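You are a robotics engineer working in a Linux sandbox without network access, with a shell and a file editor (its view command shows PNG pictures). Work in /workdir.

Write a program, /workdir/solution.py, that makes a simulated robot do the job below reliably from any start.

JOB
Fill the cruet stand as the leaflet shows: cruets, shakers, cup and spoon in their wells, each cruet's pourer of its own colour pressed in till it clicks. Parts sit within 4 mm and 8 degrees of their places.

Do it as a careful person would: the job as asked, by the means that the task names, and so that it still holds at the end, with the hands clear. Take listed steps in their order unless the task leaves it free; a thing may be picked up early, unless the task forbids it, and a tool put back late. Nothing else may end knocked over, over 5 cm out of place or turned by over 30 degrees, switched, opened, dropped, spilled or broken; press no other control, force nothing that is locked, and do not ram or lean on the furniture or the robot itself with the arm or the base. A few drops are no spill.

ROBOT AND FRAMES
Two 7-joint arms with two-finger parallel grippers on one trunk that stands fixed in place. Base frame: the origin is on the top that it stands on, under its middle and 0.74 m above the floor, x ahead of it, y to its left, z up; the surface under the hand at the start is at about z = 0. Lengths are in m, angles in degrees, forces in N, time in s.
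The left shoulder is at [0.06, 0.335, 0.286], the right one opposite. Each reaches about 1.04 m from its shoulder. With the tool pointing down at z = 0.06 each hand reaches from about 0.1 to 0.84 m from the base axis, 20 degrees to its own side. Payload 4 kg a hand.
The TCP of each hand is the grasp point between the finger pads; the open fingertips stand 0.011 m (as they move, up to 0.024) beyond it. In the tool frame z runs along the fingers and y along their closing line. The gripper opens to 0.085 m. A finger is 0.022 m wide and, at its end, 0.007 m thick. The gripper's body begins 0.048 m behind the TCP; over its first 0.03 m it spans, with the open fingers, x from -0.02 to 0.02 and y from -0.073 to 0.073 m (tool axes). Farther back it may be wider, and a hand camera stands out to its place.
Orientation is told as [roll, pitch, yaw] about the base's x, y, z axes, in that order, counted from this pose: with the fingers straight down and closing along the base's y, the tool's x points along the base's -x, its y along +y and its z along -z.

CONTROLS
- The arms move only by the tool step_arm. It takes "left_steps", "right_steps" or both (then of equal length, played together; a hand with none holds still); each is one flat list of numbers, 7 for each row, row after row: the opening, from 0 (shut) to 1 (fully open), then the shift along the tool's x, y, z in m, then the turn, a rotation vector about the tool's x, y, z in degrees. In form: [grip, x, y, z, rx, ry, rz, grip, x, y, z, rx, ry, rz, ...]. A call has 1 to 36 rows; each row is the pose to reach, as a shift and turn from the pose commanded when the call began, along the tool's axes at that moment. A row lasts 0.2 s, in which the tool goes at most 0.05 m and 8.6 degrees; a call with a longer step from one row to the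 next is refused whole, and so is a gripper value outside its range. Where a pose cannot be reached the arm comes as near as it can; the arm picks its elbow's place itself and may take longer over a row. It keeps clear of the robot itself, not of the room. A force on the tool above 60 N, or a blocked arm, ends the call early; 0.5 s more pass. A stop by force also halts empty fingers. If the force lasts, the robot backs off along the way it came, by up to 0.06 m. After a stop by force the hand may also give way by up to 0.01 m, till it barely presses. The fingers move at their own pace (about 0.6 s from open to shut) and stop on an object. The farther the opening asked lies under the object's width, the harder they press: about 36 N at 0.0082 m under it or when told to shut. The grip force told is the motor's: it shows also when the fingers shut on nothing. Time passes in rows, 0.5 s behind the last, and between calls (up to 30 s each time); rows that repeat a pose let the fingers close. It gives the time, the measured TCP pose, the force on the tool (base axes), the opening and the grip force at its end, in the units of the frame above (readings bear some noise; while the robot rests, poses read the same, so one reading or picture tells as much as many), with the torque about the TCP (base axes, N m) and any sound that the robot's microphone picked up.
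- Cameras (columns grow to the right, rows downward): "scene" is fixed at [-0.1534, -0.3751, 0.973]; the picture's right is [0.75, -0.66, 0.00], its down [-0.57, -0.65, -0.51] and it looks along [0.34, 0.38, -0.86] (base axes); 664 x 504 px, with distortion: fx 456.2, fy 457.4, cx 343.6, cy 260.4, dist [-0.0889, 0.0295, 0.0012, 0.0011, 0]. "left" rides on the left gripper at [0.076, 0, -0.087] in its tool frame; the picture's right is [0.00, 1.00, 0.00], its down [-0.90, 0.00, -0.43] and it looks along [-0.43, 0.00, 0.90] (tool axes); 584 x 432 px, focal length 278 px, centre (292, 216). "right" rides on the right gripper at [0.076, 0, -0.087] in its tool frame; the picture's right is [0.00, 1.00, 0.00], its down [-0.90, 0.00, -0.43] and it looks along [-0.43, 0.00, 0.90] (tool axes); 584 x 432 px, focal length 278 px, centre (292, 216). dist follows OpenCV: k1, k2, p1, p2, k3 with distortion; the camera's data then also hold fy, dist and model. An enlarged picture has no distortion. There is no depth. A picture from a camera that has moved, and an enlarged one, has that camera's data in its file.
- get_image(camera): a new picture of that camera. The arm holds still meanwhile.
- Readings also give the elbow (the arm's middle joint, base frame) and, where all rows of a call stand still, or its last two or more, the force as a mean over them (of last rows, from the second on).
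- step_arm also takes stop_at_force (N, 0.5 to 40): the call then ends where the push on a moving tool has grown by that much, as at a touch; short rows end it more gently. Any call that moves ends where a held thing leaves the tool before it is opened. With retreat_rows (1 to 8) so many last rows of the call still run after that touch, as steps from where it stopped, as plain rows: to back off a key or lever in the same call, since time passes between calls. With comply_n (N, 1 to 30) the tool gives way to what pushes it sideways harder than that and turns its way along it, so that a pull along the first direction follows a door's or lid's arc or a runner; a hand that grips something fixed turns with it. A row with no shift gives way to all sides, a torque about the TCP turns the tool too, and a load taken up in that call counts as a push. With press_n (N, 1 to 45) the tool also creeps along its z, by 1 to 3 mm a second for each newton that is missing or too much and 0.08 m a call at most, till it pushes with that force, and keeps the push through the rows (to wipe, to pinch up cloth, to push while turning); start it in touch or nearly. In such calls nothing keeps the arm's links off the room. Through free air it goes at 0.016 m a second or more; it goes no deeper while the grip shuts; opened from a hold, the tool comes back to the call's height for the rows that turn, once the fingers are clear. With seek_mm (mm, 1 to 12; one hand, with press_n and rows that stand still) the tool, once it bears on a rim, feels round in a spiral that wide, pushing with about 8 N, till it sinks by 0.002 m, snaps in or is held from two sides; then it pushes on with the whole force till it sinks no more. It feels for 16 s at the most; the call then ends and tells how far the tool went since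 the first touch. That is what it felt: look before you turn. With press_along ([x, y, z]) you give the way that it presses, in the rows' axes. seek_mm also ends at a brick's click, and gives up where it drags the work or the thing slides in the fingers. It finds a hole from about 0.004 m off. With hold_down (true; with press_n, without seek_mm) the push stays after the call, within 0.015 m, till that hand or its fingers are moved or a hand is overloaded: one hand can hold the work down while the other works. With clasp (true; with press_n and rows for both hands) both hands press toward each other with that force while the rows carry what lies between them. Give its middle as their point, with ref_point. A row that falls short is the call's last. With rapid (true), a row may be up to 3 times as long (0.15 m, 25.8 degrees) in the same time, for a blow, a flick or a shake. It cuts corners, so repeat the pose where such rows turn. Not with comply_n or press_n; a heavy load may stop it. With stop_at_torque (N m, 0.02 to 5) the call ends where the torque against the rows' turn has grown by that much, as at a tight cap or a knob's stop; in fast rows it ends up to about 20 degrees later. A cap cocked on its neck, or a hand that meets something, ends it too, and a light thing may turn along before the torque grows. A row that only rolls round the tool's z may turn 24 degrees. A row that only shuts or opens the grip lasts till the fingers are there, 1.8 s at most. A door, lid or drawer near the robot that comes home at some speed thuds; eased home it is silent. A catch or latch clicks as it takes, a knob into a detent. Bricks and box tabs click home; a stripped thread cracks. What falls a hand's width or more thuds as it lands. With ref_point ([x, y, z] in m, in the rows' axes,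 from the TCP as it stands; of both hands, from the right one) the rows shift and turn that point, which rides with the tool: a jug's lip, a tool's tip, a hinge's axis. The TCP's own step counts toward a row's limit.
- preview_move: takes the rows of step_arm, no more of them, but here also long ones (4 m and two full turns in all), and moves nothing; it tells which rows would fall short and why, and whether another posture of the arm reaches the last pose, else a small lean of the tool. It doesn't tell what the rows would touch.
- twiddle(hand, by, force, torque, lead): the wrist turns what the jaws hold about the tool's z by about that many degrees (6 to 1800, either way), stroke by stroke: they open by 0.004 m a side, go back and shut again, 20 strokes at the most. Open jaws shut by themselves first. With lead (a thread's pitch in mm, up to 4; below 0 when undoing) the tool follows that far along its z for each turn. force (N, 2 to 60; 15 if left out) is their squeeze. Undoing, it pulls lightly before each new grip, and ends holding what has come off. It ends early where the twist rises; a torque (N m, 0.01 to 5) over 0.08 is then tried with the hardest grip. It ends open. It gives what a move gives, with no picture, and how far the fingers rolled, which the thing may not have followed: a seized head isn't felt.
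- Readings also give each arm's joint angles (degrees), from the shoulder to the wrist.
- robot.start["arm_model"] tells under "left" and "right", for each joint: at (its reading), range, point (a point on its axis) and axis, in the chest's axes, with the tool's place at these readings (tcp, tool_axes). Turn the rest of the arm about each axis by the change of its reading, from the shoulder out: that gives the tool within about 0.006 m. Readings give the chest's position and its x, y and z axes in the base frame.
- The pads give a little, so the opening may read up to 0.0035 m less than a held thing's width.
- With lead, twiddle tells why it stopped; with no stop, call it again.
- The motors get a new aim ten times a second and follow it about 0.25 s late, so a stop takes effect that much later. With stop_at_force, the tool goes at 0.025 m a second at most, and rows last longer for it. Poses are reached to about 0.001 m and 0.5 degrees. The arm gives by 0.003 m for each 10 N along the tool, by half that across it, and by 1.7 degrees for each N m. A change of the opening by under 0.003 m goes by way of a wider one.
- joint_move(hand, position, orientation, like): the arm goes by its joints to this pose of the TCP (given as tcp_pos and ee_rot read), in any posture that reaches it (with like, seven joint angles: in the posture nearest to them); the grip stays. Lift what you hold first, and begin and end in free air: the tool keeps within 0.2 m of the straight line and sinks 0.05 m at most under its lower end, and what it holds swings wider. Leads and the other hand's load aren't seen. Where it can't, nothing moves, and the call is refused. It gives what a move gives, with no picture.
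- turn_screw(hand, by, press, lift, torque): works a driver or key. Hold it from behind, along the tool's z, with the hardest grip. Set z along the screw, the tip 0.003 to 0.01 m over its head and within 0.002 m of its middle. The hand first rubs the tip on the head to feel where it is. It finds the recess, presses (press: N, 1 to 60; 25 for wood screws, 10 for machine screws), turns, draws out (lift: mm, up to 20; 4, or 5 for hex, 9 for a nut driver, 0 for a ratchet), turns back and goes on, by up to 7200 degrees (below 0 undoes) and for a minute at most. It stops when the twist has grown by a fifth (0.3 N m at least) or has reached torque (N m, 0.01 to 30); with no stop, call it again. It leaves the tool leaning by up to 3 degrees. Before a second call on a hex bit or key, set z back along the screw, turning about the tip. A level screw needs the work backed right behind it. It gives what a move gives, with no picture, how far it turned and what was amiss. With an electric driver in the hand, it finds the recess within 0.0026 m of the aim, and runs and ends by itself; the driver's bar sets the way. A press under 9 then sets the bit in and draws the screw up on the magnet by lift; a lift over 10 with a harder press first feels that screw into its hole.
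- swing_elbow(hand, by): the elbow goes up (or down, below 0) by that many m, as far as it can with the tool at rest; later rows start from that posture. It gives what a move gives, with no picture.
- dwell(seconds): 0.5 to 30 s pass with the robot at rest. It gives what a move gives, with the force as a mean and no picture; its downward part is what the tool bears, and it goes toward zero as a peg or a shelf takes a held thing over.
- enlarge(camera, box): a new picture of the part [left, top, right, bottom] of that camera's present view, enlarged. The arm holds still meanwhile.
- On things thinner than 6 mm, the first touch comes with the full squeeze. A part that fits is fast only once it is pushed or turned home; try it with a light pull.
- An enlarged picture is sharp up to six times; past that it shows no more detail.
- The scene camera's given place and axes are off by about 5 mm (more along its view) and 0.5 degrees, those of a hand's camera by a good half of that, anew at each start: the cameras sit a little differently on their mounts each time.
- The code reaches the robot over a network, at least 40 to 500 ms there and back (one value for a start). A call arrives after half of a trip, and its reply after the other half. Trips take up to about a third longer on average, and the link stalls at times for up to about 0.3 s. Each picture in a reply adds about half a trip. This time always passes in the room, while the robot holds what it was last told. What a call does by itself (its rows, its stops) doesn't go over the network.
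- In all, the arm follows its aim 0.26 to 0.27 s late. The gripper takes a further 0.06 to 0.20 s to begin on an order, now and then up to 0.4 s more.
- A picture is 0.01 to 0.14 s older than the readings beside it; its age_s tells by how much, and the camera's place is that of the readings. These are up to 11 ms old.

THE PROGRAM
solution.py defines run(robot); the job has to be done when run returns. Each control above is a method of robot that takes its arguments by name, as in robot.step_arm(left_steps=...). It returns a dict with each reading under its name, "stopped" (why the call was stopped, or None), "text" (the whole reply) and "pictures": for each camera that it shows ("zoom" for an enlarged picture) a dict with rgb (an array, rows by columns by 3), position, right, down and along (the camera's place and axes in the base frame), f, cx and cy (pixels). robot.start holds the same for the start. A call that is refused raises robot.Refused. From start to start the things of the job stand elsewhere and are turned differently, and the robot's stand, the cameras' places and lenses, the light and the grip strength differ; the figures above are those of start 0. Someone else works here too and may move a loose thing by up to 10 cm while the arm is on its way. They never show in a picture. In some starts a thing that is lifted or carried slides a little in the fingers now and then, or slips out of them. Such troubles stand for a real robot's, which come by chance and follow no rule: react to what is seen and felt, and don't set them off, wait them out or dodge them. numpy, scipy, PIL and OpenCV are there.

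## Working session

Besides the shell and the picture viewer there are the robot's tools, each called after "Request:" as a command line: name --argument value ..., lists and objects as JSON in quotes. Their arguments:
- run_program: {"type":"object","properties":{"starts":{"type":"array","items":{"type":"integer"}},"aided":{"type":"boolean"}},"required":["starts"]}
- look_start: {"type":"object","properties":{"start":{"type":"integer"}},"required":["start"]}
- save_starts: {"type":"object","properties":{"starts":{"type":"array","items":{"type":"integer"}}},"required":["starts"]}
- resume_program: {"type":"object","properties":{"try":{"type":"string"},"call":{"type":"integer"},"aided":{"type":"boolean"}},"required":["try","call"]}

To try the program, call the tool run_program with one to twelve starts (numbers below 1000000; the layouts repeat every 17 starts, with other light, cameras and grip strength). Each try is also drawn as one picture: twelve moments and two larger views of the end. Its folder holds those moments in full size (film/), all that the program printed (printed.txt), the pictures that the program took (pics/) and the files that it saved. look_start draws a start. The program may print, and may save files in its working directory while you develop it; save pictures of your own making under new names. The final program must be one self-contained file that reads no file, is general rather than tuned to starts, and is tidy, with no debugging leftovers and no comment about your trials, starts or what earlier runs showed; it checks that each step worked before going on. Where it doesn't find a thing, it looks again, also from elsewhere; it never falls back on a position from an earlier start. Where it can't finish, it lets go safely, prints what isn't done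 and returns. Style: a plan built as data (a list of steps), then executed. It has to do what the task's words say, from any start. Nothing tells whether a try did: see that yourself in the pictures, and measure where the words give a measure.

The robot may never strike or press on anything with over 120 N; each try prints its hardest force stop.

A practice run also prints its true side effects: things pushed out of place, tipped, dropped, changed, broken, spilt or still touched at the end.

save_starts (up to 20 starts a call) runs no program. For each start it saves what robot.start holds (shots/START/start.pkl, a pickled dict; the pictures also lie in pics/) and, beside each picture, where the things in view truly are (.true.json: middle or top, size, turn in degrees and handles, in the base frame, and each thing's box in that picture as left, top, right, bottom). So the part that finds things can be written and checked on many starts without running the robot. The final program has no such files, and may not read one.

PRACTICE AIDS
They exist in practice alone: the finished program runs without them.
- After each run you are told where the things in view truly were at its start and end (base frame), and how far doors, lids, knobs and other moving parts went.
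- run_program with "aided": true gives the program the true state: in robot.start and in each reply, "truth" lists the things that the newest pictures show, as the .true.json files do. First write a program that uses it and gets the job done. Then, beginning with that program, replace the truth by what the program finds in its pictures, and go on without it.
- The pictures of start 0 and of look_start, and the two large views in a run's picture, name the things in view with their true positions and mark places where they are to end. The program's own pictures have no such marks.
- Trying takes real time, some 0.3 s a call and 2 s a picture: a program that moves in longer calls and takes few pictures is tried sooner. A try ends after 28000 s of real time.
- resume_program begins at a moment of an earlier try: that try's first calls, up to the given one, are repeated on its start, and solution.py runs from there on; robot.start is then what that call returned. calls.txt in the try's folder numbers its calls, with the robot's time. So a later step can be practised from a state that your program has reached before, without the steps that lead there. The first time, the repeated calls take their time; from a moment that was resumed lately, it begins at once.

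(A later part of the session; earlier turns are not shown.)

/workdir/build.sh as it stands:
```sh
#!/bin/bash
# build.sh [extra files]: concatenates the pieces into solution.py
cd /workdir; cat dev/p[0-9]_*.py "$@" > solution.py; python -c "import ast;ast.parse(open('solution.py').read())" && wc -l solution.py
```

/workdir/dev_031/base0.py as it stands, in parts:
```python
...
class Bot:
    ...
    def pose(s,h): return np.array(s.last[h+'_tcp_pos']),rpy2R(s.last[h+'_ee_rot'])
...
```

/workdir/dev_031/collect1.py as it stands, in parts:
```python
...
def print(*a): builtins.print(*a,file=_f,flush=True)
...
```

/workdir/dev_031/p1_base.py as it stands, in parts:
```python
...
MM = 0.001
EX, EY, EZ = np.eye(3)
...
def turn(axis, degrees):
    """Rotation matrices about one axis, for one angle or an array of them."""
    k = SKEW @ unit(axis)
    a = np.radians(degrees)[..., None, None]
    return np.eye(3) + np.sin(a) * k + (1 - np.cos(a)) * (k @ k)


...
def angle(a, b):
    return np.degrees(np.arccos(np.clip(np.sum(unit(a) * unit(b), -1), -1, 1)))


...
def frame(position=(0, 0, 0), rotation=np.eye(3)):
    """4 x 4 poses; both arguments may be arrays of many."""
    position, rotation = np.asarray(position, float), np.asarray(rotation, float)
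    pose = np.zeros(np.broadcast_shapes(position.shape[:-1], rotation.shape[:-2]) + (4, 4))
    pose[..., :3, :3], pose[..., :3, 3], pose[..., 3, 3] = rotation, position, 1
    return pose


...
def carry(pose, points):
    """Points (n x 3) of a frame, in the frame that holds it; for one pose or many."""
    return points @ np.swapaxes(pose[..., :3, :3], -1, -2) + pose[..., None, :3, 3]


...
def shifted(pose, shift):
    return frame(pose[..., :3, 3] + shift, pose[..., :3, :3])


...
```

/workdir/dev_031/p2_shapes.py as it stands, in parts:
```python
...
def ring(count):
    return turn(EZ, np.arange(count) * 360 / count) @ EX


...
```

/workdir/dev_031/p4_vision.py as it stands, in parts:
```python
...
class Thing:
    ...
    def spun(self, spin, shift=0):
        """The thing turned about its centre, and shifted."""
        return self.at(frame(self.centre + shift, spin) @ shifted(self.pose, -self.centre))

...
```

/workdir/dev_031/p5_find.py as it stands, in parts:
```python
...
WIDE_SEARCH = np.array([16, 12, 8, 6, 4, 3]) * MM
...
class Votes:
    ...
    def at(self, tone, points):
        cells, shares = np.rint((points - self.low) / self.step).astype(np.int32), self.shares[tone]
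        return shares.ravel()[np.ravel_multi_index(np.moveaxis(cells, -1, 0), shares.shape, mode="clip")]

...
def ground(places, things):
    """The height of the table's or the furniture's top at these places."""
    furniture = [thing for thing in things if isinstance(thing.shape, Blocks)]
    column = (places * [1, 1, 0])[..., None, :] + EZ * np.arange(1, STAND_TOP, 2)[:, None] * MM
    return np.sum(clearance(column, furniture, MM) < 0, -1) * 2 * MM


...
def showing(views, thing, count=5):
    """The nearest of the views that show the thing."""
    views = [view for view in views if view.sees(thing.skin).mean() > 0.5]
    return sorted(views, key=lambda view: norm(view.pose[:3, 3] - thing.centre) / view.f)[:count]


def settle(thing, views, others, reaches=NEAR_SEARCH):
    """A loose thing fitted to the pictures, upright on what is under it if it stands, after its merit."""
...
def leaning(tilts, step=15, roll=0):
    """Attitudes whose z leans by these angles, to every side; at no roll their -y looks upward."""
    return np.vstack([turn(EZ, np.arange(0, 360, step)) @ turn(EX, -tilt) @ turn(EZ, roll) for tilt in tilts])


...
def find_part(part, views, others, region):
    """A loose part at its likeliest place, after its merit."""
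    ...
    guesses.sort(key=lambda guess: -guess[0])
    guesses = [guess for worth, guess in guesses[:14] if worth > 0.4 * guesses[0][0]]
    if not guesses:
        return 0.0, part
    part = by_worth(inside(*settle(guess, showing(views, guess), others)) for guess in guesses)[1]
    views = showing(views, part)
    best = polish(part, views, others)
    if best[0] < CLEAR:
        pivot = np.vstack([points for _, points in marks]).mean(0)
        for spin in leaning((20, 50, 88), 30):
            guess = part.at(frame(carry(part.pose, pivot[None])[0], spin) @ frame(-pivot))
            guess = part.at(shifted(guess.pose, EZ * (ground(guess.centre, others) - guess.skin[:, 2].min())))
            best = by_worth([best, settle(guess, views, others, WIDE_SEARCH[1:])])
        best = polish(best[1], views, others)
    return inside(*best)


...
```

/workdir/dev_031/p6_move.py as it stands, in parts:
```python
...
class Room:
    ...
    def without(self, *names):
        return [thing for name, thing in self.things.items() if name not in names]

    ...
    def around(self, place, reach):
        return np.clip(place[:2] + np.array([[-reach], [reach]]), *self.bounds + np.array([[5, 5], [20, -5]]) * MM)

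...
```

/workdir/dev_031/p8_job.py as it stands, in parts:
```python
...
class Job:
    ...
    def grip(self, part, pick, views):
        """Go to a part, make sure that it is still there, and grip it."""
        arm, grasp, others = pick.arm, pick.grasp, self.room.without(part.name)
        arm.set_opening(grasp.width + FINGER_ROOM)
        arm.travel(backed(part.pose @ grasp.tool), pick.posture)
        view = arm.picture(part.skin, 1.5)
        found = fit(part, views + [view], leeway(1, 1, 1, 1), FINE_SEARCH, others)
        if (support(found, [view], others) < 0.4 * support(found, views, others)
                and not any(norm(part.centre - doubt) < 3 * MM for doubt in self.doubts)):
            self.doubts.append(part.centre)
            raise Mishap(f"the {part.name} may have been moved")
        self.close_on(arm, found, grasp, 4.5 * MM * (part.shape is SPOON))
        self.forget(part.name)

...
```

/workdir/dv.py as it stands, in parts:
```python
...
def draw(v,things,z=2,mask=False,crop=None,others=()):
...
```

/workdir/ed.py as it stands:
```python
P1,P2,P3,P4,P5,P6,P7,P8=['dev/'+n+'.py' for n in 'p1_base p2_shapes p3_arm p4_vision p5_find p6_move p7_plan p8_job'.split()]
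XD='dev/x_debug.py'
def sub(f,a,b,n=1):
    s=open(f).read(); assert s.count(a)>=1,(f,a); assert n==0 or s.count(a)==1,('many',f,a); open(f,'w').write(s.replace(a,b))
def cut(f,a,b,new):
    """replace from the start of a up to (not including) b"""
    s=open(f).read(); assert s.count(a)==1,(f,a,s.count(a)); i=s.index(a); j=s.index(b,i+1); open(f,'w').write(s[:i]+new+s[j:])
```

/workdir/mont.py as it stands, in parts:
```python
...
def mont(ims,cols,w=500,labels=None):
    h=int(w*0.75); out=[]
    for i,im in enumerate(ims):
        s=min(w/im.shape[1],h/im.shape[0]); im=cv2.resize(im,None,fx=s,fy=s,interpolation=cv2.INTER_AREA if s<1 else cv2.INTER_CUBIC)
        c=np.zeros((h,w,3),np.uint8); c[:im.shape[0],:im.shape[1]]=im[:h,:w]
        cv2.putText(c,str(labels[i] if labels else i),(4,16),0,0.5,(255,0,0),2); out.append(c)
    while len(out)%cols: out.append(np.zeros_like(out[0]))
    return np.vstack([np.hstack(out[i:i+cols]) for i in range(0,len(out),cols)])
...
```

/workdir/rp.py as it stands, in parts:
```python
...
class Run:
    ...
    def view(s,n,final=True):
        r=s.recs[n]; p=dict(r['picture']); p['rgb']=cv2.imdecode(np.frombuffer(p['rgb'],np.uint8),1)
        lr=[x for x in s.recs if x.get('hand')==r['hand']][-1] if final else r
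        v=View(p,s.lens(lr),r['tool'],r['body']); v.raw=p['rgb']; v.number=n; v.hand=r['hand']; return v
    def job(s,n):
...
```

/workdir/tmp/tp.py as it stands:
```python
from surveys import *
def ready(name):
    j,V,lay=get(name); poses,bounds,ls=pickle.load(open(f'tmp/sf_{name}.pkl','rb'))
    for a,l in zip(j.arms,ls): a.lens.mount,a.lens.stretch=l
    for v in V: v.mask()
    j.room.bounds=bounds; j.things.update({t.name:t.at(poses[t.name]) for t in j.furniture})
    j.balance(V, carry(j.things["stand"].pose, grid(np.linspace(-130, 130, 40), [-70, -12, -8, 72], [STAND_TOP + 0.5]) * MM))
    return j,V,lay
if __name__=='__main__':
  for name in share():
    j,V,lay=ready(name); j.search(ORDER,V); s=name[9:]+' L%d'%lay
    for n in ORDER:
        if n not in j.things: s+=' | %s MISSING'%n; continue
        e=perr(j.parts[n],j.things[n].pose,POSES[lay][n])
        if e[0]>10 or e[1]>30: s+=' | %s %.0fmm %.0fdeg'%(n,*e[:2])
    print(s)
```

```bash
cd /workdir && tail -3 tmp/p0.txt; export OMP_NUM_THREADS=1 OPENBLAS_NUM_THREADS=1; cat > tmp/tc.py <<'E'
from rp import *
R=Run('031_start88')
j=R.job(194); good=j.things.get('cup'); print(good and good.centre)
j0=R.job(185); bad=j0.things['cup']; print(bad.centre, angle(bad.pose[:3,2],EZ))
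V=[R.view(n) for n in range(177,185)]
cv2.imwrite('tmp/m.png',mont([draw(v,[bad],2,crop=bad) for v in V[1::2]]+[draw(v,[good],2,crop=bad) for v in V[1::2]],4,400))
others=j0.room.without('cup')
print(settle(good,V[:4],others)[0], good.pose[:3,2])
E
python tmp/tc.py
```

```text
38 L4
42 L8
46 L12
[ 0.55 -0.33  0.03]
[ 0.55 -0.33  0.03] 54.04287747492222
0.5181115337860156 [0.99 0.12 0.11]
```

View /workdir/tmp/m.png

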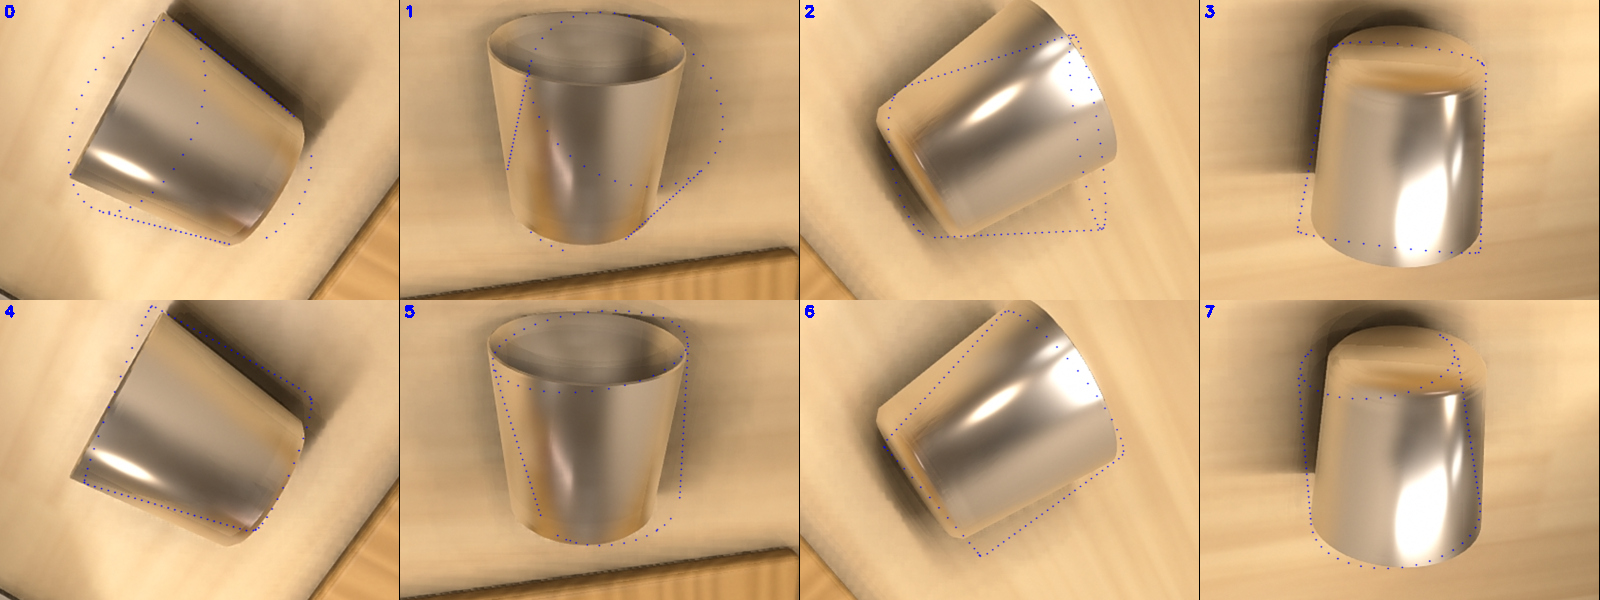

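```bash
cd /workdir && export OMP_NUM_THREADS=1 OPENBLAS_NUM_THREADS=1; python - <<'E'
from ed import *
sub(P5,'''        pivot = np.vstack([points for _, points in marks]).mean(0)
        for spin in leaning((20, 50, 88), 30):
''','''        pivots = np.vstack([points for _, points in marks]).mean(0), shape.centre
        for pivot, spin in itertools.product(pivots, leaning((20, 50, 88), 30)):
''')
E
cat > tmp/tc.py <<'E'
from rp import *
R=Run('031_start88')
for a,b in ((177,181),(177,183),(179,185),(186,190),(186,192),(188,194)):
    j=R.job(b-1); V=[R.view(n) for n in range(a,b)]; part=j.things['cup']; t0=time.time()
    w,f=find_part(part,V,j.room.without('cup'),j.room.around(part.centre,0.16))
    print(a,b,'%.2f'%w,f.centre*1e3,f.pose[:3,2],'%.0fs'%(time.time()-t0))
E
python tmp/tc.py; for r in runs/031_*; do grep -h "< way\|polish\|find_part" $r/log.txt | awk -v r=$r '/polish|find_part/{match($0,/\[0\.[0-9]+,/); w=substr($0,RSTART+1,4)+0; if ($2=="polish") best=w; else if (w>best) best=w} /< way/{ if (best<0.4 && $0!=last && best>0) print r,$1,$4,$5,best; best=0}'; done | cut -c10-100
```

```text
177 181 0.52 [ 549.44 -325.21   26.07] [ 0.99 -0.04  0.11] 3s
177 183 0.17 [ 551.12 -342.24   31.33] [-0.03 -0.19 -0.98] 4s
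179 185 0.20 [ 546.58 -328.2    33.96] [ 0.78 -0.22  0.59] 4s
186 190 0.44 [ 548.67 -330.36   25.83] [0.99 0.12 0.1 ] 4s
186 192 0.18 [ 543.1  -333.48   34.09] [ 0.54 -0.14  0.83] 4s
188 194 0.45 [ 548.73 -330.19   26.2 ] [0.99 0.12 0.11] 4s
start87 278.0 balsamic cruet@[260. 0.37
start88 1505.3 cup@[ 547. 0.2
start91 1438.2 cup@[ 439. 0.38
start94 1023.1 pepper shaker@[380. 0.38
start95 242.8 balsamic cruet@[471. 0.37
```

```bash
cd /workdir && export OMP_NUM_THREADS=1 OPENBLAS_NUM_THREADS=1; cat > tmp/tc2.py <<'E'
from rp import *
R=Run('031_start88')
T={177:frame([0,0,0])}
for a,b in ((177,183),(179,185),(186,192)):
    j=R.job(b-1); V=[R.view(n) for n in range(a,b)]; part=j.things['cup']; others=j.room.without('cup')
    true=settle(R.job(194).things['cup'],V,others); V5=showing(V,part)
    print(a,b,'true %.2f'%true[0],true[1].centre*1e3,'prev',part.centre*1e3)
    t=true[1]
    # basin: success rate from offsets
    for off in (3,6,9,12,16):
        ok=[]
        for d in ring(6):
            for yaw in (-15,0,15):
                g=t.spun(turn(EZ,yaw),d*off*MM); w,f=settle(g,V5,others,WIDE_SEARCH[1:]); ok.append(w>0.33)
        print('  off',off,np.reshape(ok,(6,3)).sum(0))
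E
python tmp/tc2.py
```

```text
177 183 true 0.50 [ 549.49 -325.07   25.9 ] prev [ 550.69 -331.08   40.24]
  off 3 [6 6 6]
  off 6 [6 6 6]
  off 9 [6 6 6]
  off 12 [3 3 4]
  off 16 [0 1 0]
179 185 true 0.47 [ 549.48 -325.1    26.  ] prev [ 550.72 -329.8    39.69]
  off 3 [6 6 6]
  off 6 [6 6 6]
  off 9 [4 6 6]
  off 12 [3 3 3]
  off 16 [0 0 0]
186 192 true 0.43 [ 548.7  -330.31   25.91] prev [ 545.68 -330.75   28.  ]
  off 3 [6 6 6]
  off 6 [6 6 6]
  off 9 [3 6 6]
  off 12 [2 3 2]
  off 16 [0 0 0]
```

```bash
cd /workdir && export OMP_NUM_THREADS=1 OPENBLAS_NUM_THREADS=1; python - <<'E'
from ed import *
cut(P5,'''        pivots = np.vstack([points for _, points in marks]).mean(0), shape.centre
''','''            guess = part.at(shifted(guess.pose, EZ * (ground(guess.centre''','''        pivot = np.vstack([points for _, points in marks]).mean(0)
        poses = [*frame(carry(part.pose, pivot[None])[0], leaning((20, 50, 88), 30)) @ frame(-pivot)]
        for aside in (0, *ring(6) * 14 * MM):
            poses.extend(frame(part.centre + aside, np.vstack([[np.eye(3)], leaning((88,), 30)])) @ frame(-shape.centre))
        for guess in map(part.at, poses):
''')
E
sed -n '/^def find_part(/,/^def find_parts/p' dev/p5_find.py | tail -22; sed -n '/^def frame/,/^def /p' dev/p1_base.py; python tmp/tc.py
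```

```text
            worth, pose = votes.best(marks, halo, resting(carry(pose, anchor[None])[0, :2], 3.5 * MM, spins))
            guesses.append(inside(worth, part.at(pose)))
    guesses.sort(key=lambda guess: -guess[0])
    guesses = [guess for worth, guess in guesses[:14] if worth > 0.4 * guesses[0][0]]
    if not guesses:
        return 0.0, part
    part = by_worth(inside(*settle(guess, showing(views, guess), others)) for guess in guesses)[1]
    views = showing(views, part)
    best = polish(part, views, others)
    if best[0] < CLEAR:
        pivot = np.vstack([points for _, points in marks]).mean(0)
        poses = [*frame(carry(part.pose, pivot[None])[0], leaning((20, 50, 88), 30)) @ frame(-pivot)]
        for aside in (0, *ring(6) * 14 * MM):
            poses.extend(frame(part.centre + aside, np.vstack([[np.eye(3)], leaning((88,), 30)])) @ frame(-shape.centre))
        for guess in map(part.at, poses):
            guess = part.at(shifted(guess.pose, EZ * (ground(guess.centre, others) - guess.skin[:, 2].min())))
            best = by_worth([best, settle(guess, views, others, WIDE_SEARCH[1:])])
        best = polish(best[1], views, others)
    return inside(*best)


def find_parts(parts, views, others, region):
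def frame(position=(0, 0, 0), rotation=np.eye(3)):
    """4 x 4 poses; both arguments may be arrays of many."""
    position, rotation = np.asarray(position, float), np.asarray(rotation, float)
    pose = np.zeros(np.broadcast_shapes(position.shape[:-1], rotation.shape[:-2]) + (4, 4))
    pose[..., :3, :3], pose[..., :3, 3], pose[..., 3, 3] = rotation, position, 1
    return pose


def flat(x, y, yaw=0.0, z=0.0):
177 181 0.52 [ 549.44 -325.21   26.07] [ 0.99 -0.04  0.11] 4s
177 183 0.50 [ 549.43 -325.1    25.78] [ 0.99 -0.04  0.09] 5s
179 185 0.47 [ 549.48 -325.11   26.02] [ 0.99 -0.04  0.1 ] 5s
186 190 0.44 [ 548.68 -330.36   25.82] [0.99 0.12 0.1 ] 4s
186 192 0.43 [ 548.7  -330.31   25.91] [0.99 0.12 0.11] 5s
188 194 0.45 [ 548.73 -330.2    26.19] [0.99 0.12 0.11] 5s
```

```bash
cd /workdir && export OMP_NUM_THREADS=1 OPENBLAS_NUM_THREADS=1; python - <<'E'
from ed import *
cut(P5,'''        pivot = np.vstack([points for _, points in marks]).mean(0)
''','''        for guess in map(part.at, poses):''','''        pivot, spins = np.vstack([points for _, points in marks]).mean(0), np.vstack([[np.eye(3)], leaning((88,), 30)])
        poses = [*frame(carry(part.pose, pivot[None])[0], leaning((20, 50, 88), 30)) @ frame(-pivot)]
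        for aside in (0, *ring(6) * 14 * MM):
            poses.extend(frame(part.centre + aside, spins) @ frame(-shape.centre))
''')
E
./build.sh; python tmp/wrap.py
setsid nohup python -u tmp/tp.py 0 > tmp/p0.txt 2>&1 < /dev/null &
setsid nohup python -u tmp/tp.py 1 > tmp/p1.txt 2>&1 < /dev/null &
sleep 1; for r in runs/021_* runs/024_* runs/031_*; do echo -n "${r:9}: "; grep -h "PRINT" $r/log.txt | grep -v "is filled" | sed -E 's/ +PRINT//; s/the //g; s/may have been moved/MV/; s/slipped out of fingers/SLIP/' | tr '\n' ';' | sed -E 's/ +/ /g' | cut -c1-250; echo; done | grep -v '^$'
```

```text
2401 solution.py
start51: 1110.2 spoon SLIP;
start52: 1235.9 salt shaker MV;
start53: 
start54: 1345.7 no way to take cup;1541.7 spoon MV;
start55: 
start56: 
start57: 
start58:  268.7 oil cruet SLIP; 976.3 green pourer SLIP;1407.7 pepper shaker MV;
start59: 
start60: 
start61:  972.2 orange pourer SLIP;1498.7 spoon MV;
start62: 1022.8 salt shaker MV;
start63: 
start64: 
start65: 
start66: 
start67: 
start68: 
start69:  278.7 lemon cruet MV;1195.0 salt shaker MV;
start70: 
start71: 1060.7 pepper shaker MV;1266.5 spoon MV;
start72: 1039.3 fingers missed green pourer;1076.3 fingers missed green pourer;1115.3 fingers missed green pourer;
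start73: 1191.5 spoon MV;
start74: 1342.4 salt shaker SLIP;
start77: 1286.5 spoon MV;
start87: 
start88:  535.1 lemon cruet SLIP; 571.2 lemon cruet SLIP;1299.3 salt shaker MV;1533.9 fingers missed cup;1680.6 spoon MV;
start89: 1254.9 salt shaker MV;1448.7 cup MV;
start90:  525.5 syrup cruet SLIP;1223.1 pepper shaker MV;
start91: 
start92: 1257.3 pepper shaker MV;
start93: 
start94: 
start95: 1403.0 spoon MV;
start96: 1132.8 salt shaker MV;
start97: 
```

```bash
cd /workdir && cat dev/p6_move.py
```

```text
# ---------------------------------------------------------------- moving

class Mishap(Exception):
    """Something went otherwise than planned; the step may be tried again."""


class Refusal(Mishap):
    """The robot would not do what it was told, and has not moved."""


class NoWay(Mishap):
    """An arm cannot get where it should."""


Grasp = collections.namedtuple("Grasp", "tool width cost")


class Room:
    """What is known of the walls and of the things on the table, and how many pourers were heard to hold."""

    def __init__(self):
        self.things, self.fixtures, self.clicks = {}, TRUNK, 0
        self.bounds = np.array([[0.0, -0.435], [0.68, 0.8]])
        self.unseen_height = 0.27

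    def admit(self, body):
        """Take in an arm as it stands at first: its foot stays there, and no wall is where it is."""
        self.fixtures = np.vstack([self.fixtures, body[:1]])
        self.bounds[0, 1] = min(self.bounds[0, 1], (body[:, [1, 4]] - body[:, 6:]).min())
        self.bounds[1, 0] = max(self.bounds[1, 0], (body[:, [0, 3]] + body[:, 6:]).max())

    def without(self, *names):
        return [thing for name, thing in self.things.items() if name not in names]

    def wall_gaps(self, points):
        return np.minimum(points[..., 1] - self.bounds[0, 1], self.bounds[1, 0] - points[..., 0])

    def gaps(self, points, things, most=0.07):
        """Distance to the things, to the walls, and to whatever may lie beyond the table's left end."""
        next_table = beyond(self.bounds[1, 1] - points[..., 1], points[..., 2] - 0.09)
        return np.minimum.reduce([clearance(points, things, most), self.wall_gaps(points), next_table])

    def around(self, place, reach):
        return np.clip(place[:2] + np.array([[-reach], [reach]]), *self.bounds + np.array([[5, 5], [20, -5]]) * MM)

    def hand_gaps(self, tools, spheres, things):
        """For each tool pose, the least clearance of these spheres of the tool's frame."""
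        points = carry(tools, spheres[:, :3])
        gaps = np.minimum(self.gaps(points, things), points[..., 2] - self.unseen_height)
        if points[..., 0].min() < 0.2:
            gaps = np.minimum(gaps, capsule_gaps(points, self.fixtures) - 9 * MM)
        return (gaps - spheres[:, 3]).min(-1)


def capsule_gaps(points, capsules):
    """Distance from points (..., n, 3) to the nearest of some capsules (..., k, 7)."""
    starts, spans = capsules[..., :3], capsules[..., 3:6] - capsules[..., :3]
    lengths = np.sum(spans ** 2, -1)[..., None, :]
    along = points @ np.swapaxes(spans, -1, -2) - np.sum(starts * spans, -1)[..., None, :]
    squares = norm(points)[..., None] ** 2 - 2 * points @ np.swapaxes(starts, -1, -2) + norm(starts)[..., None, :] ** 2
    shares = np.clip(along / lengths, 0, 1)
    return (np.sqrt(np.abs(squares - shares * (2 * along - shares * lengths))) - capsules[..., None, :, 6]).min(-1)


class Arm:
    """One arm with its gripper and camera: what it can reach, and its moves."""
    BULK_BEADS = beads(BULK)
    STAND_OFF = np.array([0, 0, 0, 0, 0, 0, 25]) * MM

    def __init__(self, robot, hand, readings, room):
        self.robot, self.hand, self.readings, self.room = robot, hand, readings, room
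        self.kinematics = Kinematics(robot.start, hand)
        self.lens = Lens(robot.start["pictures"][hand], self.tool)
        self.random = np.random.default_rng(0)
        self.opening, self.load, self.partner = FULL_OPENING, None, None
        self.parking = self.parked_body = None
        self.dead_ends = self.bumps = np.zeros((0, 7))
        room.admit(self.body())

    def reading(self, name):
        return np.array(self.readings[f"{self.hand}_{name}"], float)

    @property
    def tool(self):
        spin = Rotation.from_euler("xyz", self.reading("ee_rot"), degrees=True).as_matrix()
        return frame(self.reading("tcp_pos"), spin @ DOWN)

    @property
    def posture(self):
        return self.reading("joint angles")

    @property
    def width(self):
        return float(np.clip(self.reading("width"), 0, FULL_OPENING))

    @property
    def held(self):
        """The load, which is kept in the tool's frame, where it now is."""
        return self.load.at(self.tool @ self.load.pose)

    @property
    def grasp(self):
        return Grasp(inverse(self.load.pose), self.width, 0)

    @property
    def parked(self):
        return bool(apart(self.tool, self.parking[0])[0] < 0.02)

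    def body(self, q=None, hand=BULK):
        """Capsules round the arm and its hand."""
        tool = self.tool if q is None else self.kinematics.forward(q)[2]
        return np.vstack([self.kinematics.capsules(self.posture if q is None else q), placed(tool, hand)])

    def load_capsules(self):
        if self.load is None:
            return np.zeros((0, 7))
        skin = self.load.shape.skin
        return placed(self.held.pose, np.array([[0, 0, 0, 0, 0, skin[:, 2].max(), norm(skin[:, :2]).max()]]))

    def obstacle(self):
        """What the other arm has to keep clear of: an empty hand is parked first, one with a load stays."""
        if self.load is None:
            return self.parked_body
        return np.vstack([self.body(), self.load_capsules()]) + self.STAND_OFF

    def spheres(self):
        """The hand and its load."""
        hand = hand_beads(self.width)
        return hand if self.load is None else np.vstack([hand, np.pad(self.load.skin, ((0, 0), (0, 1)))])

    def link_gaps(self, joints, tools, things, partner_body):
        """For each skeleton, the room that the arm has to spare against the things, the walls and the robot."""
        links = joints[:, 1:4, None] + np.diff(joints, axis=1)[:, 1:, None] * np.linspace(0, 1, 8)[:, None]
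        links, radii = links.reshape(-1, 24, 3), np.repeat(Kinematics.LINK_RADII[1:], 8)
        margins = np.repeat([20 * MM, 20 * MM, 6 * MM], 8)
        room = np.minimum(self.room.gaps(links, things, 0.12), self.room.wall_gaps(links) - 10 * MM) - radii - margins
        points = np.hstack([links, carry(tools, self.BULK_BEADS[:, :3])])
        radii = np.append(radii, self.BULK_BEADS[:, 3])
        upper_arm = np.concatenate([joints[:, 1:2], joints[:, 2:3], np.full((len(joints), 1, 1), radii[0])], -1)
        return np.minimum.reduce([room[:, 2:].min(1), joints[:, 2, 0] - ELBOW_REAR, tools[:, 0, 3] - HAND_REAR,
                                  (capsule_gaps(points, partner_body[1:]) - radii).min(1) - 25 * MM,
                                  (capsule_gaps(points[:, 15:], upper_arm) - radii[15:]).min(1) - 20 * MM,
                                  (capsule_gaps(links, self.room.fixtures) - radii[:24])[:, 3:].min(1) - 12 * MM])

    def posture_for(self, tools, things, near=None, partner_body=None):
        """The cost and the best posture in which to begin a short way through these tool poses, or None."""
        kinematics = self.kinematics
        if not kinematics.may_reach(np.array(tools)).all():
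            return None
        partner_body = self.partner.obstacle() if partner_body is None else partner_body
        first = q = kinematics.postures(tools[0])
        costs = np.abs(q - (self.posture if near is None else near)).max(1, initial=0) / 70
        costs += 8 * np.sum(np.abs(q[:, None] - np.vstack([self.dead_ends, self.bumps])).max(2) < 40, 1)
        for i, tool in enumerate(tools):
            if not len(q):
                return None
            q, before = kinematics.follow(q, tool, 2) if i else q, q
            joints, poses = kinematics.skeleton(q)
            slack, gaps = kinematics.slack(q), self.link_gaps(joints, poses, things, partner_body)
            costs = costs + (np.maximum(22 - slack, 0) / 8 + np.maximum(0.035 - gaps, 0) / 0.02
                             + 4 * (0.71 - joints[:, 2, 2])) / len(tools)
            turning = apart(tools[i - 1], tool)[1] if i else 0
            good = (slack > 4) & (gaps > 0) & (np.abs(q - before).max(1) < 30 + turning)
            first, q, costs = first[good], q[good], costs[good]
        return (costs.min(), first[costs.argmin()]) if len(q) else None

    def slid(self):
        """The load as far down as it must have slid for the fingers to have closed so far."""
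        pad = grid(np.linspace(-10, 10, 9) * MM, [0], fingertip(self.width) - np.arange(0, 36, 3) * MM)
        slides = np.arange(40)[:, None] * MM * -self.tool[2, :3]
        fits = sum(self.load.distance(pad + side * self.width * EY - slides[:, None]).min(1)
                   for side in (-0.5, 0.5)) > -0.8 * MM
        return self.load.at(shifted(self.load.pose, slides[fits.argmax()]))

    def order(self, control, **arguments):
        width = self.width
        try:
            reply = getattr(self.robot, control)(**arguments)
        except self.robot.Refused as refusal:
            raise Refusal(f"{control} was refused: {refusal}") from None
        self.readings.update(reply)
        heard = reply.get("heard") or ""
        self.room.clicks += heard.count("snap") - heard.count("pop")
        if self.load is not None and self.width < 3 * MM:
            lost, self.load = self.held, None
            self.room.things[lost.name] = lost.at(shifted(lost.pose, -EZ * lost.low[2]))
            self.order("dwell", seconds=3)
            raise Mishap(f"the {lost.name} slipped out of the fingers")
        if self.load is not None and self.width < width - 4.5 * MM:
            self.load = self.slid()
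        return reply

    def travel(self, tool, posture):
        """Go to a tool pose in free air by the joints, with the other arm out of the way."""
        if tool is not self.parking[0] and self.partner.load is None:
            self.partner.park()
        for stride, direct in ((45, True), (20, True), (20, False), (12, False)):
            if not (way := Router(self, posture).way(direct)):
                break
            stops = [q for a, b in itertools.pairwise(way) for q in steps(a, b, stride)[1:]]
            with contextlib.suppress(Refusal):
                for q in stops[:-1]:
                    self.swing(self.kinematics.forward(q)[2], q)
                self.swing(tool, posture)
                self.order("dwell", seconds=0.5)
                return
        self.dead_ends = np.vstack([self.dead_ends, posture])
        raise NoWay(f"the {self.hand} arm finds no way")

    def swing(self, tool, posture, may_return=True):
        """One move by the joints; an arm that meets something goes back to where it began."""
        before = self.tool, self.posture
        angles = Rotation.from_matrix(tool[:3, :3] @ DOWN).as_euler("xyz", degrees=True)
        reply = self.order("joint_move", hand=self.hand, position=tool[:3, 3].tolist(),
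                           orientation=angles.tolist(), like=posture.tolist())
        if reply["stopped"] and "left the tool" in reply["stopped"]:
            self.swing(tool, posture, may_return)
        elif reply["stopped"] and may_return:
            self.bumps = np.vstack([self.bumps, self.posture])
            self.swing(*before, may_return=False)
            raise Mishap(f"the {self.hand} arm was stopped on its way")

    def rows(self, rows, **options):
        rows = np.column_stack([np.full(len(rows), self.opening / FULL_OPENING), rows])
        return self.order("step_arm", **{f"{self.hand}_steps": rows.ravel().tolist()}, **options)

    def through(self, tools, **options):
        """Go through tool poses that lie close together."""
        moves = inverse(self.tool) @ tools
        return self.rows(np.hstack([moves[:, :3, 3], np.degrees(to_vector(moves[:, :3, :3]))]), **options)

    def move(self, tool, pace=0.02, **options):
        """Go straight to a nearby tool pose."""
        distance, turning = apart(self.tool, tool)
        count = int(min(max(distance / pace, turning / 7), 32)) + 1
        return self.through(between(self.tool, tool, np.minimum(np.arange(1, count + 3) / count, 1)), **options)

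    def rise(self, height, pace=5 * MM, force=15):
        """Go straight up, or down if the height is below 0, till a touch of this force."""
        return self.move(shifted(self.tool, EZ * height), pace, stop_at_force=force)

    def arrive(self, tool):
        """Go straight to a nearby tool pose in free air, closely."""
        for _ in range(3):
            distance, turning = apart(self.tool, tool)
            if distance < 0.35 * MM and turning < 0.25:
                return
            self.move(tool)
        if apart(self.tool, tool)[0] > 3 * MM:
            raise Mishap(f"the {self.hand} arm falls short")

    def set_opening(self, width):
        self.opening = min(width, FULL_OPENING)
        if abs(self.opening - self.width) > 2 * MM:
            self.rows(np.zeros((1, 6)))
            self.order("dwell", seconds=0.5)

    def park(self):
        if not self.parked:
            self.travel(*self.parking)

    def picture(self, of=None, spare=1.35):
        """A view through the hand's camera; enlarged round some points, if they are given."""
        body = np.vstack([TRUNK, self.partner.body(hand=hand_capsules(self.partner.width)),
                          self.kinematics.capsules(self.posture)[:3],
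                          placed(self.tool, hand_capsules(self.width)[:-2])])
        if of is None:
            body = np.vstack([body, self.load_capsules(), self.partner.load_capsules()])
            return View(self.robot.get_image(camera=self.hand)["pictures"][self.hand], self.lens, self.tool, body)
        eye = (self.tool @ self.lens.mount)[:3, 3]
        body = body[capsule_gaps(eye[None], body[:, None])[:, 0] < norm(of - eye).max()]
        pixels = self.lens.pixels(self.tool, of)
        size = self.lens.size * np.clip(spare * np.max(np.ptp(pixels, axis=0) / self.lens.size), 0.2, 1)
        corner = np.clip((pixels.min(0) + pixels.max(0) - size) / 2, 0, self.lens.size - size)
        box = np.rint(np.append(corner, corner + size)).astype(int).tolist()
        return View(self.robot.enlarge(camera=self.hand, box=box)["pictures"]["zoom"], self.lens, self.tool, body)


def steps(a, b, stride):
    return np.linspace(a, b, int(np.abs(b - a).max() / stride) + 2)


class Router:
    """Finds postures from an arm's present one to a goal, such that the joints may go straight between them."""
    MARGIN = 18 * MM

    def __init__(self, arm, goal):
        self.arm, self.kinematics, self.ends = arm, arm.kinematics, np.array([arm.posture, goal])
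        self.spheres, self.things = arm.spheres(), arm.room.without()
        self.partner_body = np.vstack([arm.partner.body(), arm.partner.load_capsules()])
        self.ceiling = 0.66 if arm.load is None else 0.38
        self.tight = np.minimum(self.spare(self.ends), 0) - 2 * MM

    def spare(self, q):
        joints, tools = self.kinematics.skeleton(q)
        return np.stack([self.arm.room.hand_gaps(tools, self.spheres, self.things) - self.MARGIN,
                         self.arm.link_gaps(joints, tools, self.things, self.partner_body),
                         self.ceiling - tools[:, 2, 3],
                         (self.kinematics.slack(q) - 3) * MM,
                         (np.abs(q[:, None] - self.arm.bumps).max(2).min(1, initial=99) - 12) * MM], 1)

    def free(self, q):
        """Which postures have room; near an end that has little, little will do."""
        gone = np.abs(q[:, None] - self.ends).max(2)[..., None]
        return (self.spare(q) > np.minimum(self.tight + 0.2 * MM * gone, 0).min(1)).all(1)

    def clear(self, *way):
        q = np.vstack([steps(a, b, 2) for a, b in itertools.pairwise(way)])
        return all(self.free(q[i::4]).all() for i in range(min(4, len(q))))

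    def drawn(self, q, places, heights):
        """These postures with the hand drawn over some places, and the lowest of hand and load to some heights."""
        for _ in range(4):
            tools = self.kinematics.forward(q)[2]
            lows = (carry(tools, self.spheres[:, :3])[..., 2] - self.spheres[:, 3]).min(-1)
            lacks = np.column_stack([places - tools[:, :2, 3], heights - lows])
            q = self.kinematics.follow(q, shifted(tools, lacks / np.maximum(norm(lacks) / 0.12, 1)[:, None]), 2)
        return q

    def plain_ways(self):
        """Ways up, across and down, the best first: a load stays as low as it can, an empty hand goes straight."""
        tools = self.kinematics.forward(self.ends)[2]
        lows = (carry(tools, self.spheres[:, :3])[..., 2] - self.spheres[:, 3]).min(-1)
        fine, bulges = int(np.ptp(self.ends, axis=0).max() / 30) + 3, (0, 0.12, -0.1)
        if self.arm.load is None:
            choices = itertools.product((2, fine), (0.15, 0.2, 0.26, 0.32, 0.09, 0), bulges)
        else:
            choices = itertools.product([fine], (0.04, 0.065, 0.09, 0.125, 0.16, 0.2, 0.24, 0), bulges)
        for count, height, bulge in choices:
            if count > 2 or not bulge:
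                places = np.linspace(*tools[:, :2, 3], count)
                places[:, 0] += bulge * np.sin(np.linspace(0, np.pi, count))
                heights = np.linspace(*np.maximum(lows, height), count)
                yield [self.ends[0], *self.drawn(np.linspace(*self.ends, count), places, heights), self.ends[1]]

    def way(self, direct):
        """A way, or None."""
        if not (way := next((way for way in self.plain_ways() if direct and self.clear(*way)), None)):
            way = self.search()
            for _ in range(50 if way else 0):
                i, j = sorted(self.arm.random.choice(len(way), 2, replace=False))
                if j > i + 1 and self.clear(way[i], way[j]):
                    del way[i + 1:j]
        return way and [way[0], *(q for q in way[1:-1] if np.abs(q - self.ends).max(1).min() > 0.5), way[-1]]

    def grow(self, tree, aim, reach):
        """Extend a tree of ways from its nearest end towards a posture; the new way, if it got anywhere."""
        way = tree[norm(np.array([way[-1] for way in tree]) - aim).argmin()]
        q = steps(way[-1], aim, 2)[1:reach]
        if count := np.append(self.free(q), False).argmin():
            tree.append(way + [q[count - 1]])
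        return tree[-1] if count else None

    def search(self):
        """Grow random trees from both ends till they meet."""
        random, trees = self.arm.random, [[[end]] for end in self.ends]
        for attempt in range(900):
            side = attempt % 2
            if random.random() < 0.4:
                aim = trees[side][random.integers(len(trees[side]))][-1] + random.normal(0, 12, 7)
            else:
                aim = np.average(self.ends, 0, random.random(2)) + random.normal(0, min(12 + attempt / 6, 55), 7)
            place = self.kinematics.forward(aim)[2][:2, 3]
            aim = self.drawn(aim[None], np.clip(place, [0.15, -0.4], [0.55, 0.5]),
                             random.uniform(0.04, self.ceiling - 0.15))
            if first := self.grow(trees[side], aim[0], 20):
                second = self.grow(trees[1 - side], first[-1], 60)
                if second and np.allclose(first[-1], second[-1]):
                    return (first + second[-2::-1])[::-1 if side else 1]
        return None
```

```bash
cd /workdir && cat mock.py; cat tmp/p0.txt tmp/p1.txt | tr '\n' ';'
```

```text
"""kinematic mock: runs the Job's logic with oracle perception.  python mock.py [-r] layouts..."""
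import dv,warnings; warnings.simplefilter('ignore')
from dv import *
class MView:
    def __init__(s,arm): s.pose=arm.tool@arm.lens.mount; s.f=278; s.lens=arm.lens
    def sees(s,p,t=()): return np.ones(len(p),bool)
class Mock:
    class Refused(Exception): pass
    def __init__(s,S): s.start=S; s.clock=0; s.job=None; s.calls=0
    def out(s,arm,q,w=None,stopped=None,heard=None):
        setq(arm,q); s.calls+=1
        if w is not None: arm.readings[arm.hand+'_width']=w
        return dict(stopped=stopped,heard=heard)
    def dwell(s,seconds): s.clock+=seconds+.5; return dict(stopped=None)
    def joint_move(s,hand,position,orientation,like):
        a=s.job.arms[HANDS.index(hand)]; s.clock+=np.abs(a.posture-like).max()/20+1.2
        tool=frame(position,Rotation.from_euler('xyz',orientation,degrees=True).as_matrix()@DOWN)
        return s.out(a,a.kinematics.follow(np.array(like),tool))
    def step_arm(s,left_steps=None,right_steps=None,stop_at_force=None,**k):
        a=s.job.arms[left_steps is None]; rows=np.reshape(left_steps or right_steps,(-1,7)); t0,q=a.tool,a.posture; stop=None
        for r in rows:
            t=t0@frame(r[1:4],from_vector(np.radians(r[4:]))); q=a.kinematics.follow(q,t); s.clock+=.2
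            if a.load is None and stop_at_force==2.5 and s.job.room.hand_gaps(t[None],hand_beads(a.width),s.job.room.without('spoon'))[0]<0: stop='touch'; break
            if a.load is not None and stop_at_force and s.floor is not None and (t@a.load.pose)[2,3]<s.floor and t[2,3]<t0[2,3]-1e-4: stop='touch'; break
        if a.kinematics.slack(q)<0: print('   LIMIT',a.hand,np.round(q))
        s.clock+=.8; return s.out(a,q,max(rows[-1,0]*FULL_OPENING,s.block[a.hand]),stop,s.sound(a,stop,rows))
    latched=set(); popped=False; last=None
    def sound(s,a,stop,rows):
        if stop and a.load is not None and a.load.name in POURERS and a.held.pose[2,3]>0.1 and a.load.name not in s.latched:
            s.latched=s.latched|{a.load.name}; s.last=a.load.name; return 'snap'
        if a.load is None and s.last and not s.popped: s.popped=True; s.latched=s.latched-{s.last}; return 'pop'
def mock(i,change=None,names=None,verbose=False):
    room,arms,parts=world(i); S=arms[0].robot.start; R=Mock(S); job=R.job=Job(R); R.block=dict(left=0,right=0); R.floor=None; notes=[]
    Arm.picture=lambda s,*a,**k: MView(s)
    dv.fit=lambda t,*a,**k:job.things.get(t.name,t); dv.support=lambda *a:0.5; dv.polish=lambda t,*a:(0.5,t); dv.labelled=lambda t,*a:(t,1); dv.in_fingers=lambda t,*a:t; dv.settle=dv.polish
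    job.refresh=lambda *a:None
    def close_on(arm,part,grasp,dig=0): R.block[arm.hand]=grasp.width; R.floor=None; Job.close_on(job,arm,part,grasp,0 if st['adj'] else dig); R.floor=part.pose[2,3] if st['adj'] else None
    def lower(arm,goal,depth): R.floor=goal[2,3]; r=Job.lower(job,arm,goal,depth); R.floor=None; return r
    rng=np.random.default_rng(i); st=dict(adj=0)
    def let_go(arm):
        n=arm.load.name; Job.let_go(job,arm); R.block[arm.hand]=0
        if n in job.contents() and not st['adj']:
            t=job.things[n]; seat=job.seat_of(n)[0]
            if n=='spoon': job.things[n]=t.at(seat@frame(0*EX,turn(EX,-4.8)))
            elif n in CRUETS and rng.random()<0.3: job.things[n]=t.at(t.pose@flat(0,0,rng.normal(0,15)))
    def adjust(part,hinge,spin,views):
        st['adj']=1; R.floor=None
        try:
            before=part.pose; Job.adjust(job,part,hinge,spin,views); notes.append('adj:%s%.0f'%(part.name[:3],apart(before,job.things[part.name].pose)[1]))
            if part.name in POURERS:
                c=job.things[POURERS[part.name]]; job.things[c.name]=c.at(job.things[part.name].pose@inverse(before)@c.pose)
        finally: st['adj']=0
    job.adjust=adjust
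    def press_home(part,views):
        st['adj']=1
        try: Job.press_home(job,part,views); notes.append('press:'+part.name[:3])
        finally: st['adj']=0
    job.press_home=press_home
    def put(arm,rest,to_seat=True):
        n,g=arm.load.name,arm.grasp; r=Job.put(job,arm,rest,to_seat)
        if not r or n=='spoon': notes.append('%s%s:%s%.0f/%.0f'%(n[:3],'' if r else '>rest',arm.hand[0],angle(g.tool[:3,2],-EZ),g.width*1e3))
        return r
    def measure(arm):
        r=Job.measure_load(job,arm)
        if not r: notes.append('nowatch:'+arm.load.name[:3])
        else:
            sight=unit(arm.held.centre-r[0].pose[:3,3]); W.append((np.degrees(np.arccos(abs(sight@arm.tool[:3,1]))),angle(sight,-EZ)))
        return r
    W=[]; job.close_on,job.lower,job.let_go,job.put,job.measure_load=close_on,lower,let_go,put,measure
    dv.print=lambda *a: (notes.append('!'+str(a[0])[:60]), verbose and print(int(R.clock),*a,notes[-4:])); t0=time.time()
    try:
        n=len(job.overview()) if not change else 8
        if n<8: notes.append('views%d'%n)
    except Mishap as e: notes.append('SURVEY '+str(e))
    job.things.update(room.things); job.room.bounds=room.bounds; job.room.unseen_height=0
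    if change: change(job)
    for step,ns in PLAN[1:]:
        if names is None or step=='seat': getattr(job,step)([n for n in ns if names is None or n in names])
    if names is None: job.finish()
    W=np.array(W or [(0,0)])
    print(i,'sim%.0f cpu%.0f'%(R.clock,time.time()-t0),'watch %.0f/%.0f'%(np.median(W[:,0]),W[:,0].max()),'' if names is None or set(names)<=job.seated else 'FAIL',' '.join(list(dict.fromkeys(notes))[:14]).replace('!The cruet stand is filled.','OK'),flush=True)
    return job
if __name__=='__main__':
    for i in sys.argv[1:]:
        if i!='-v': mock(int(i),verbose='-v' in sys.argv)
bash: line 251: setsid: command not found;bash: line 252: setsid: command not found;
```

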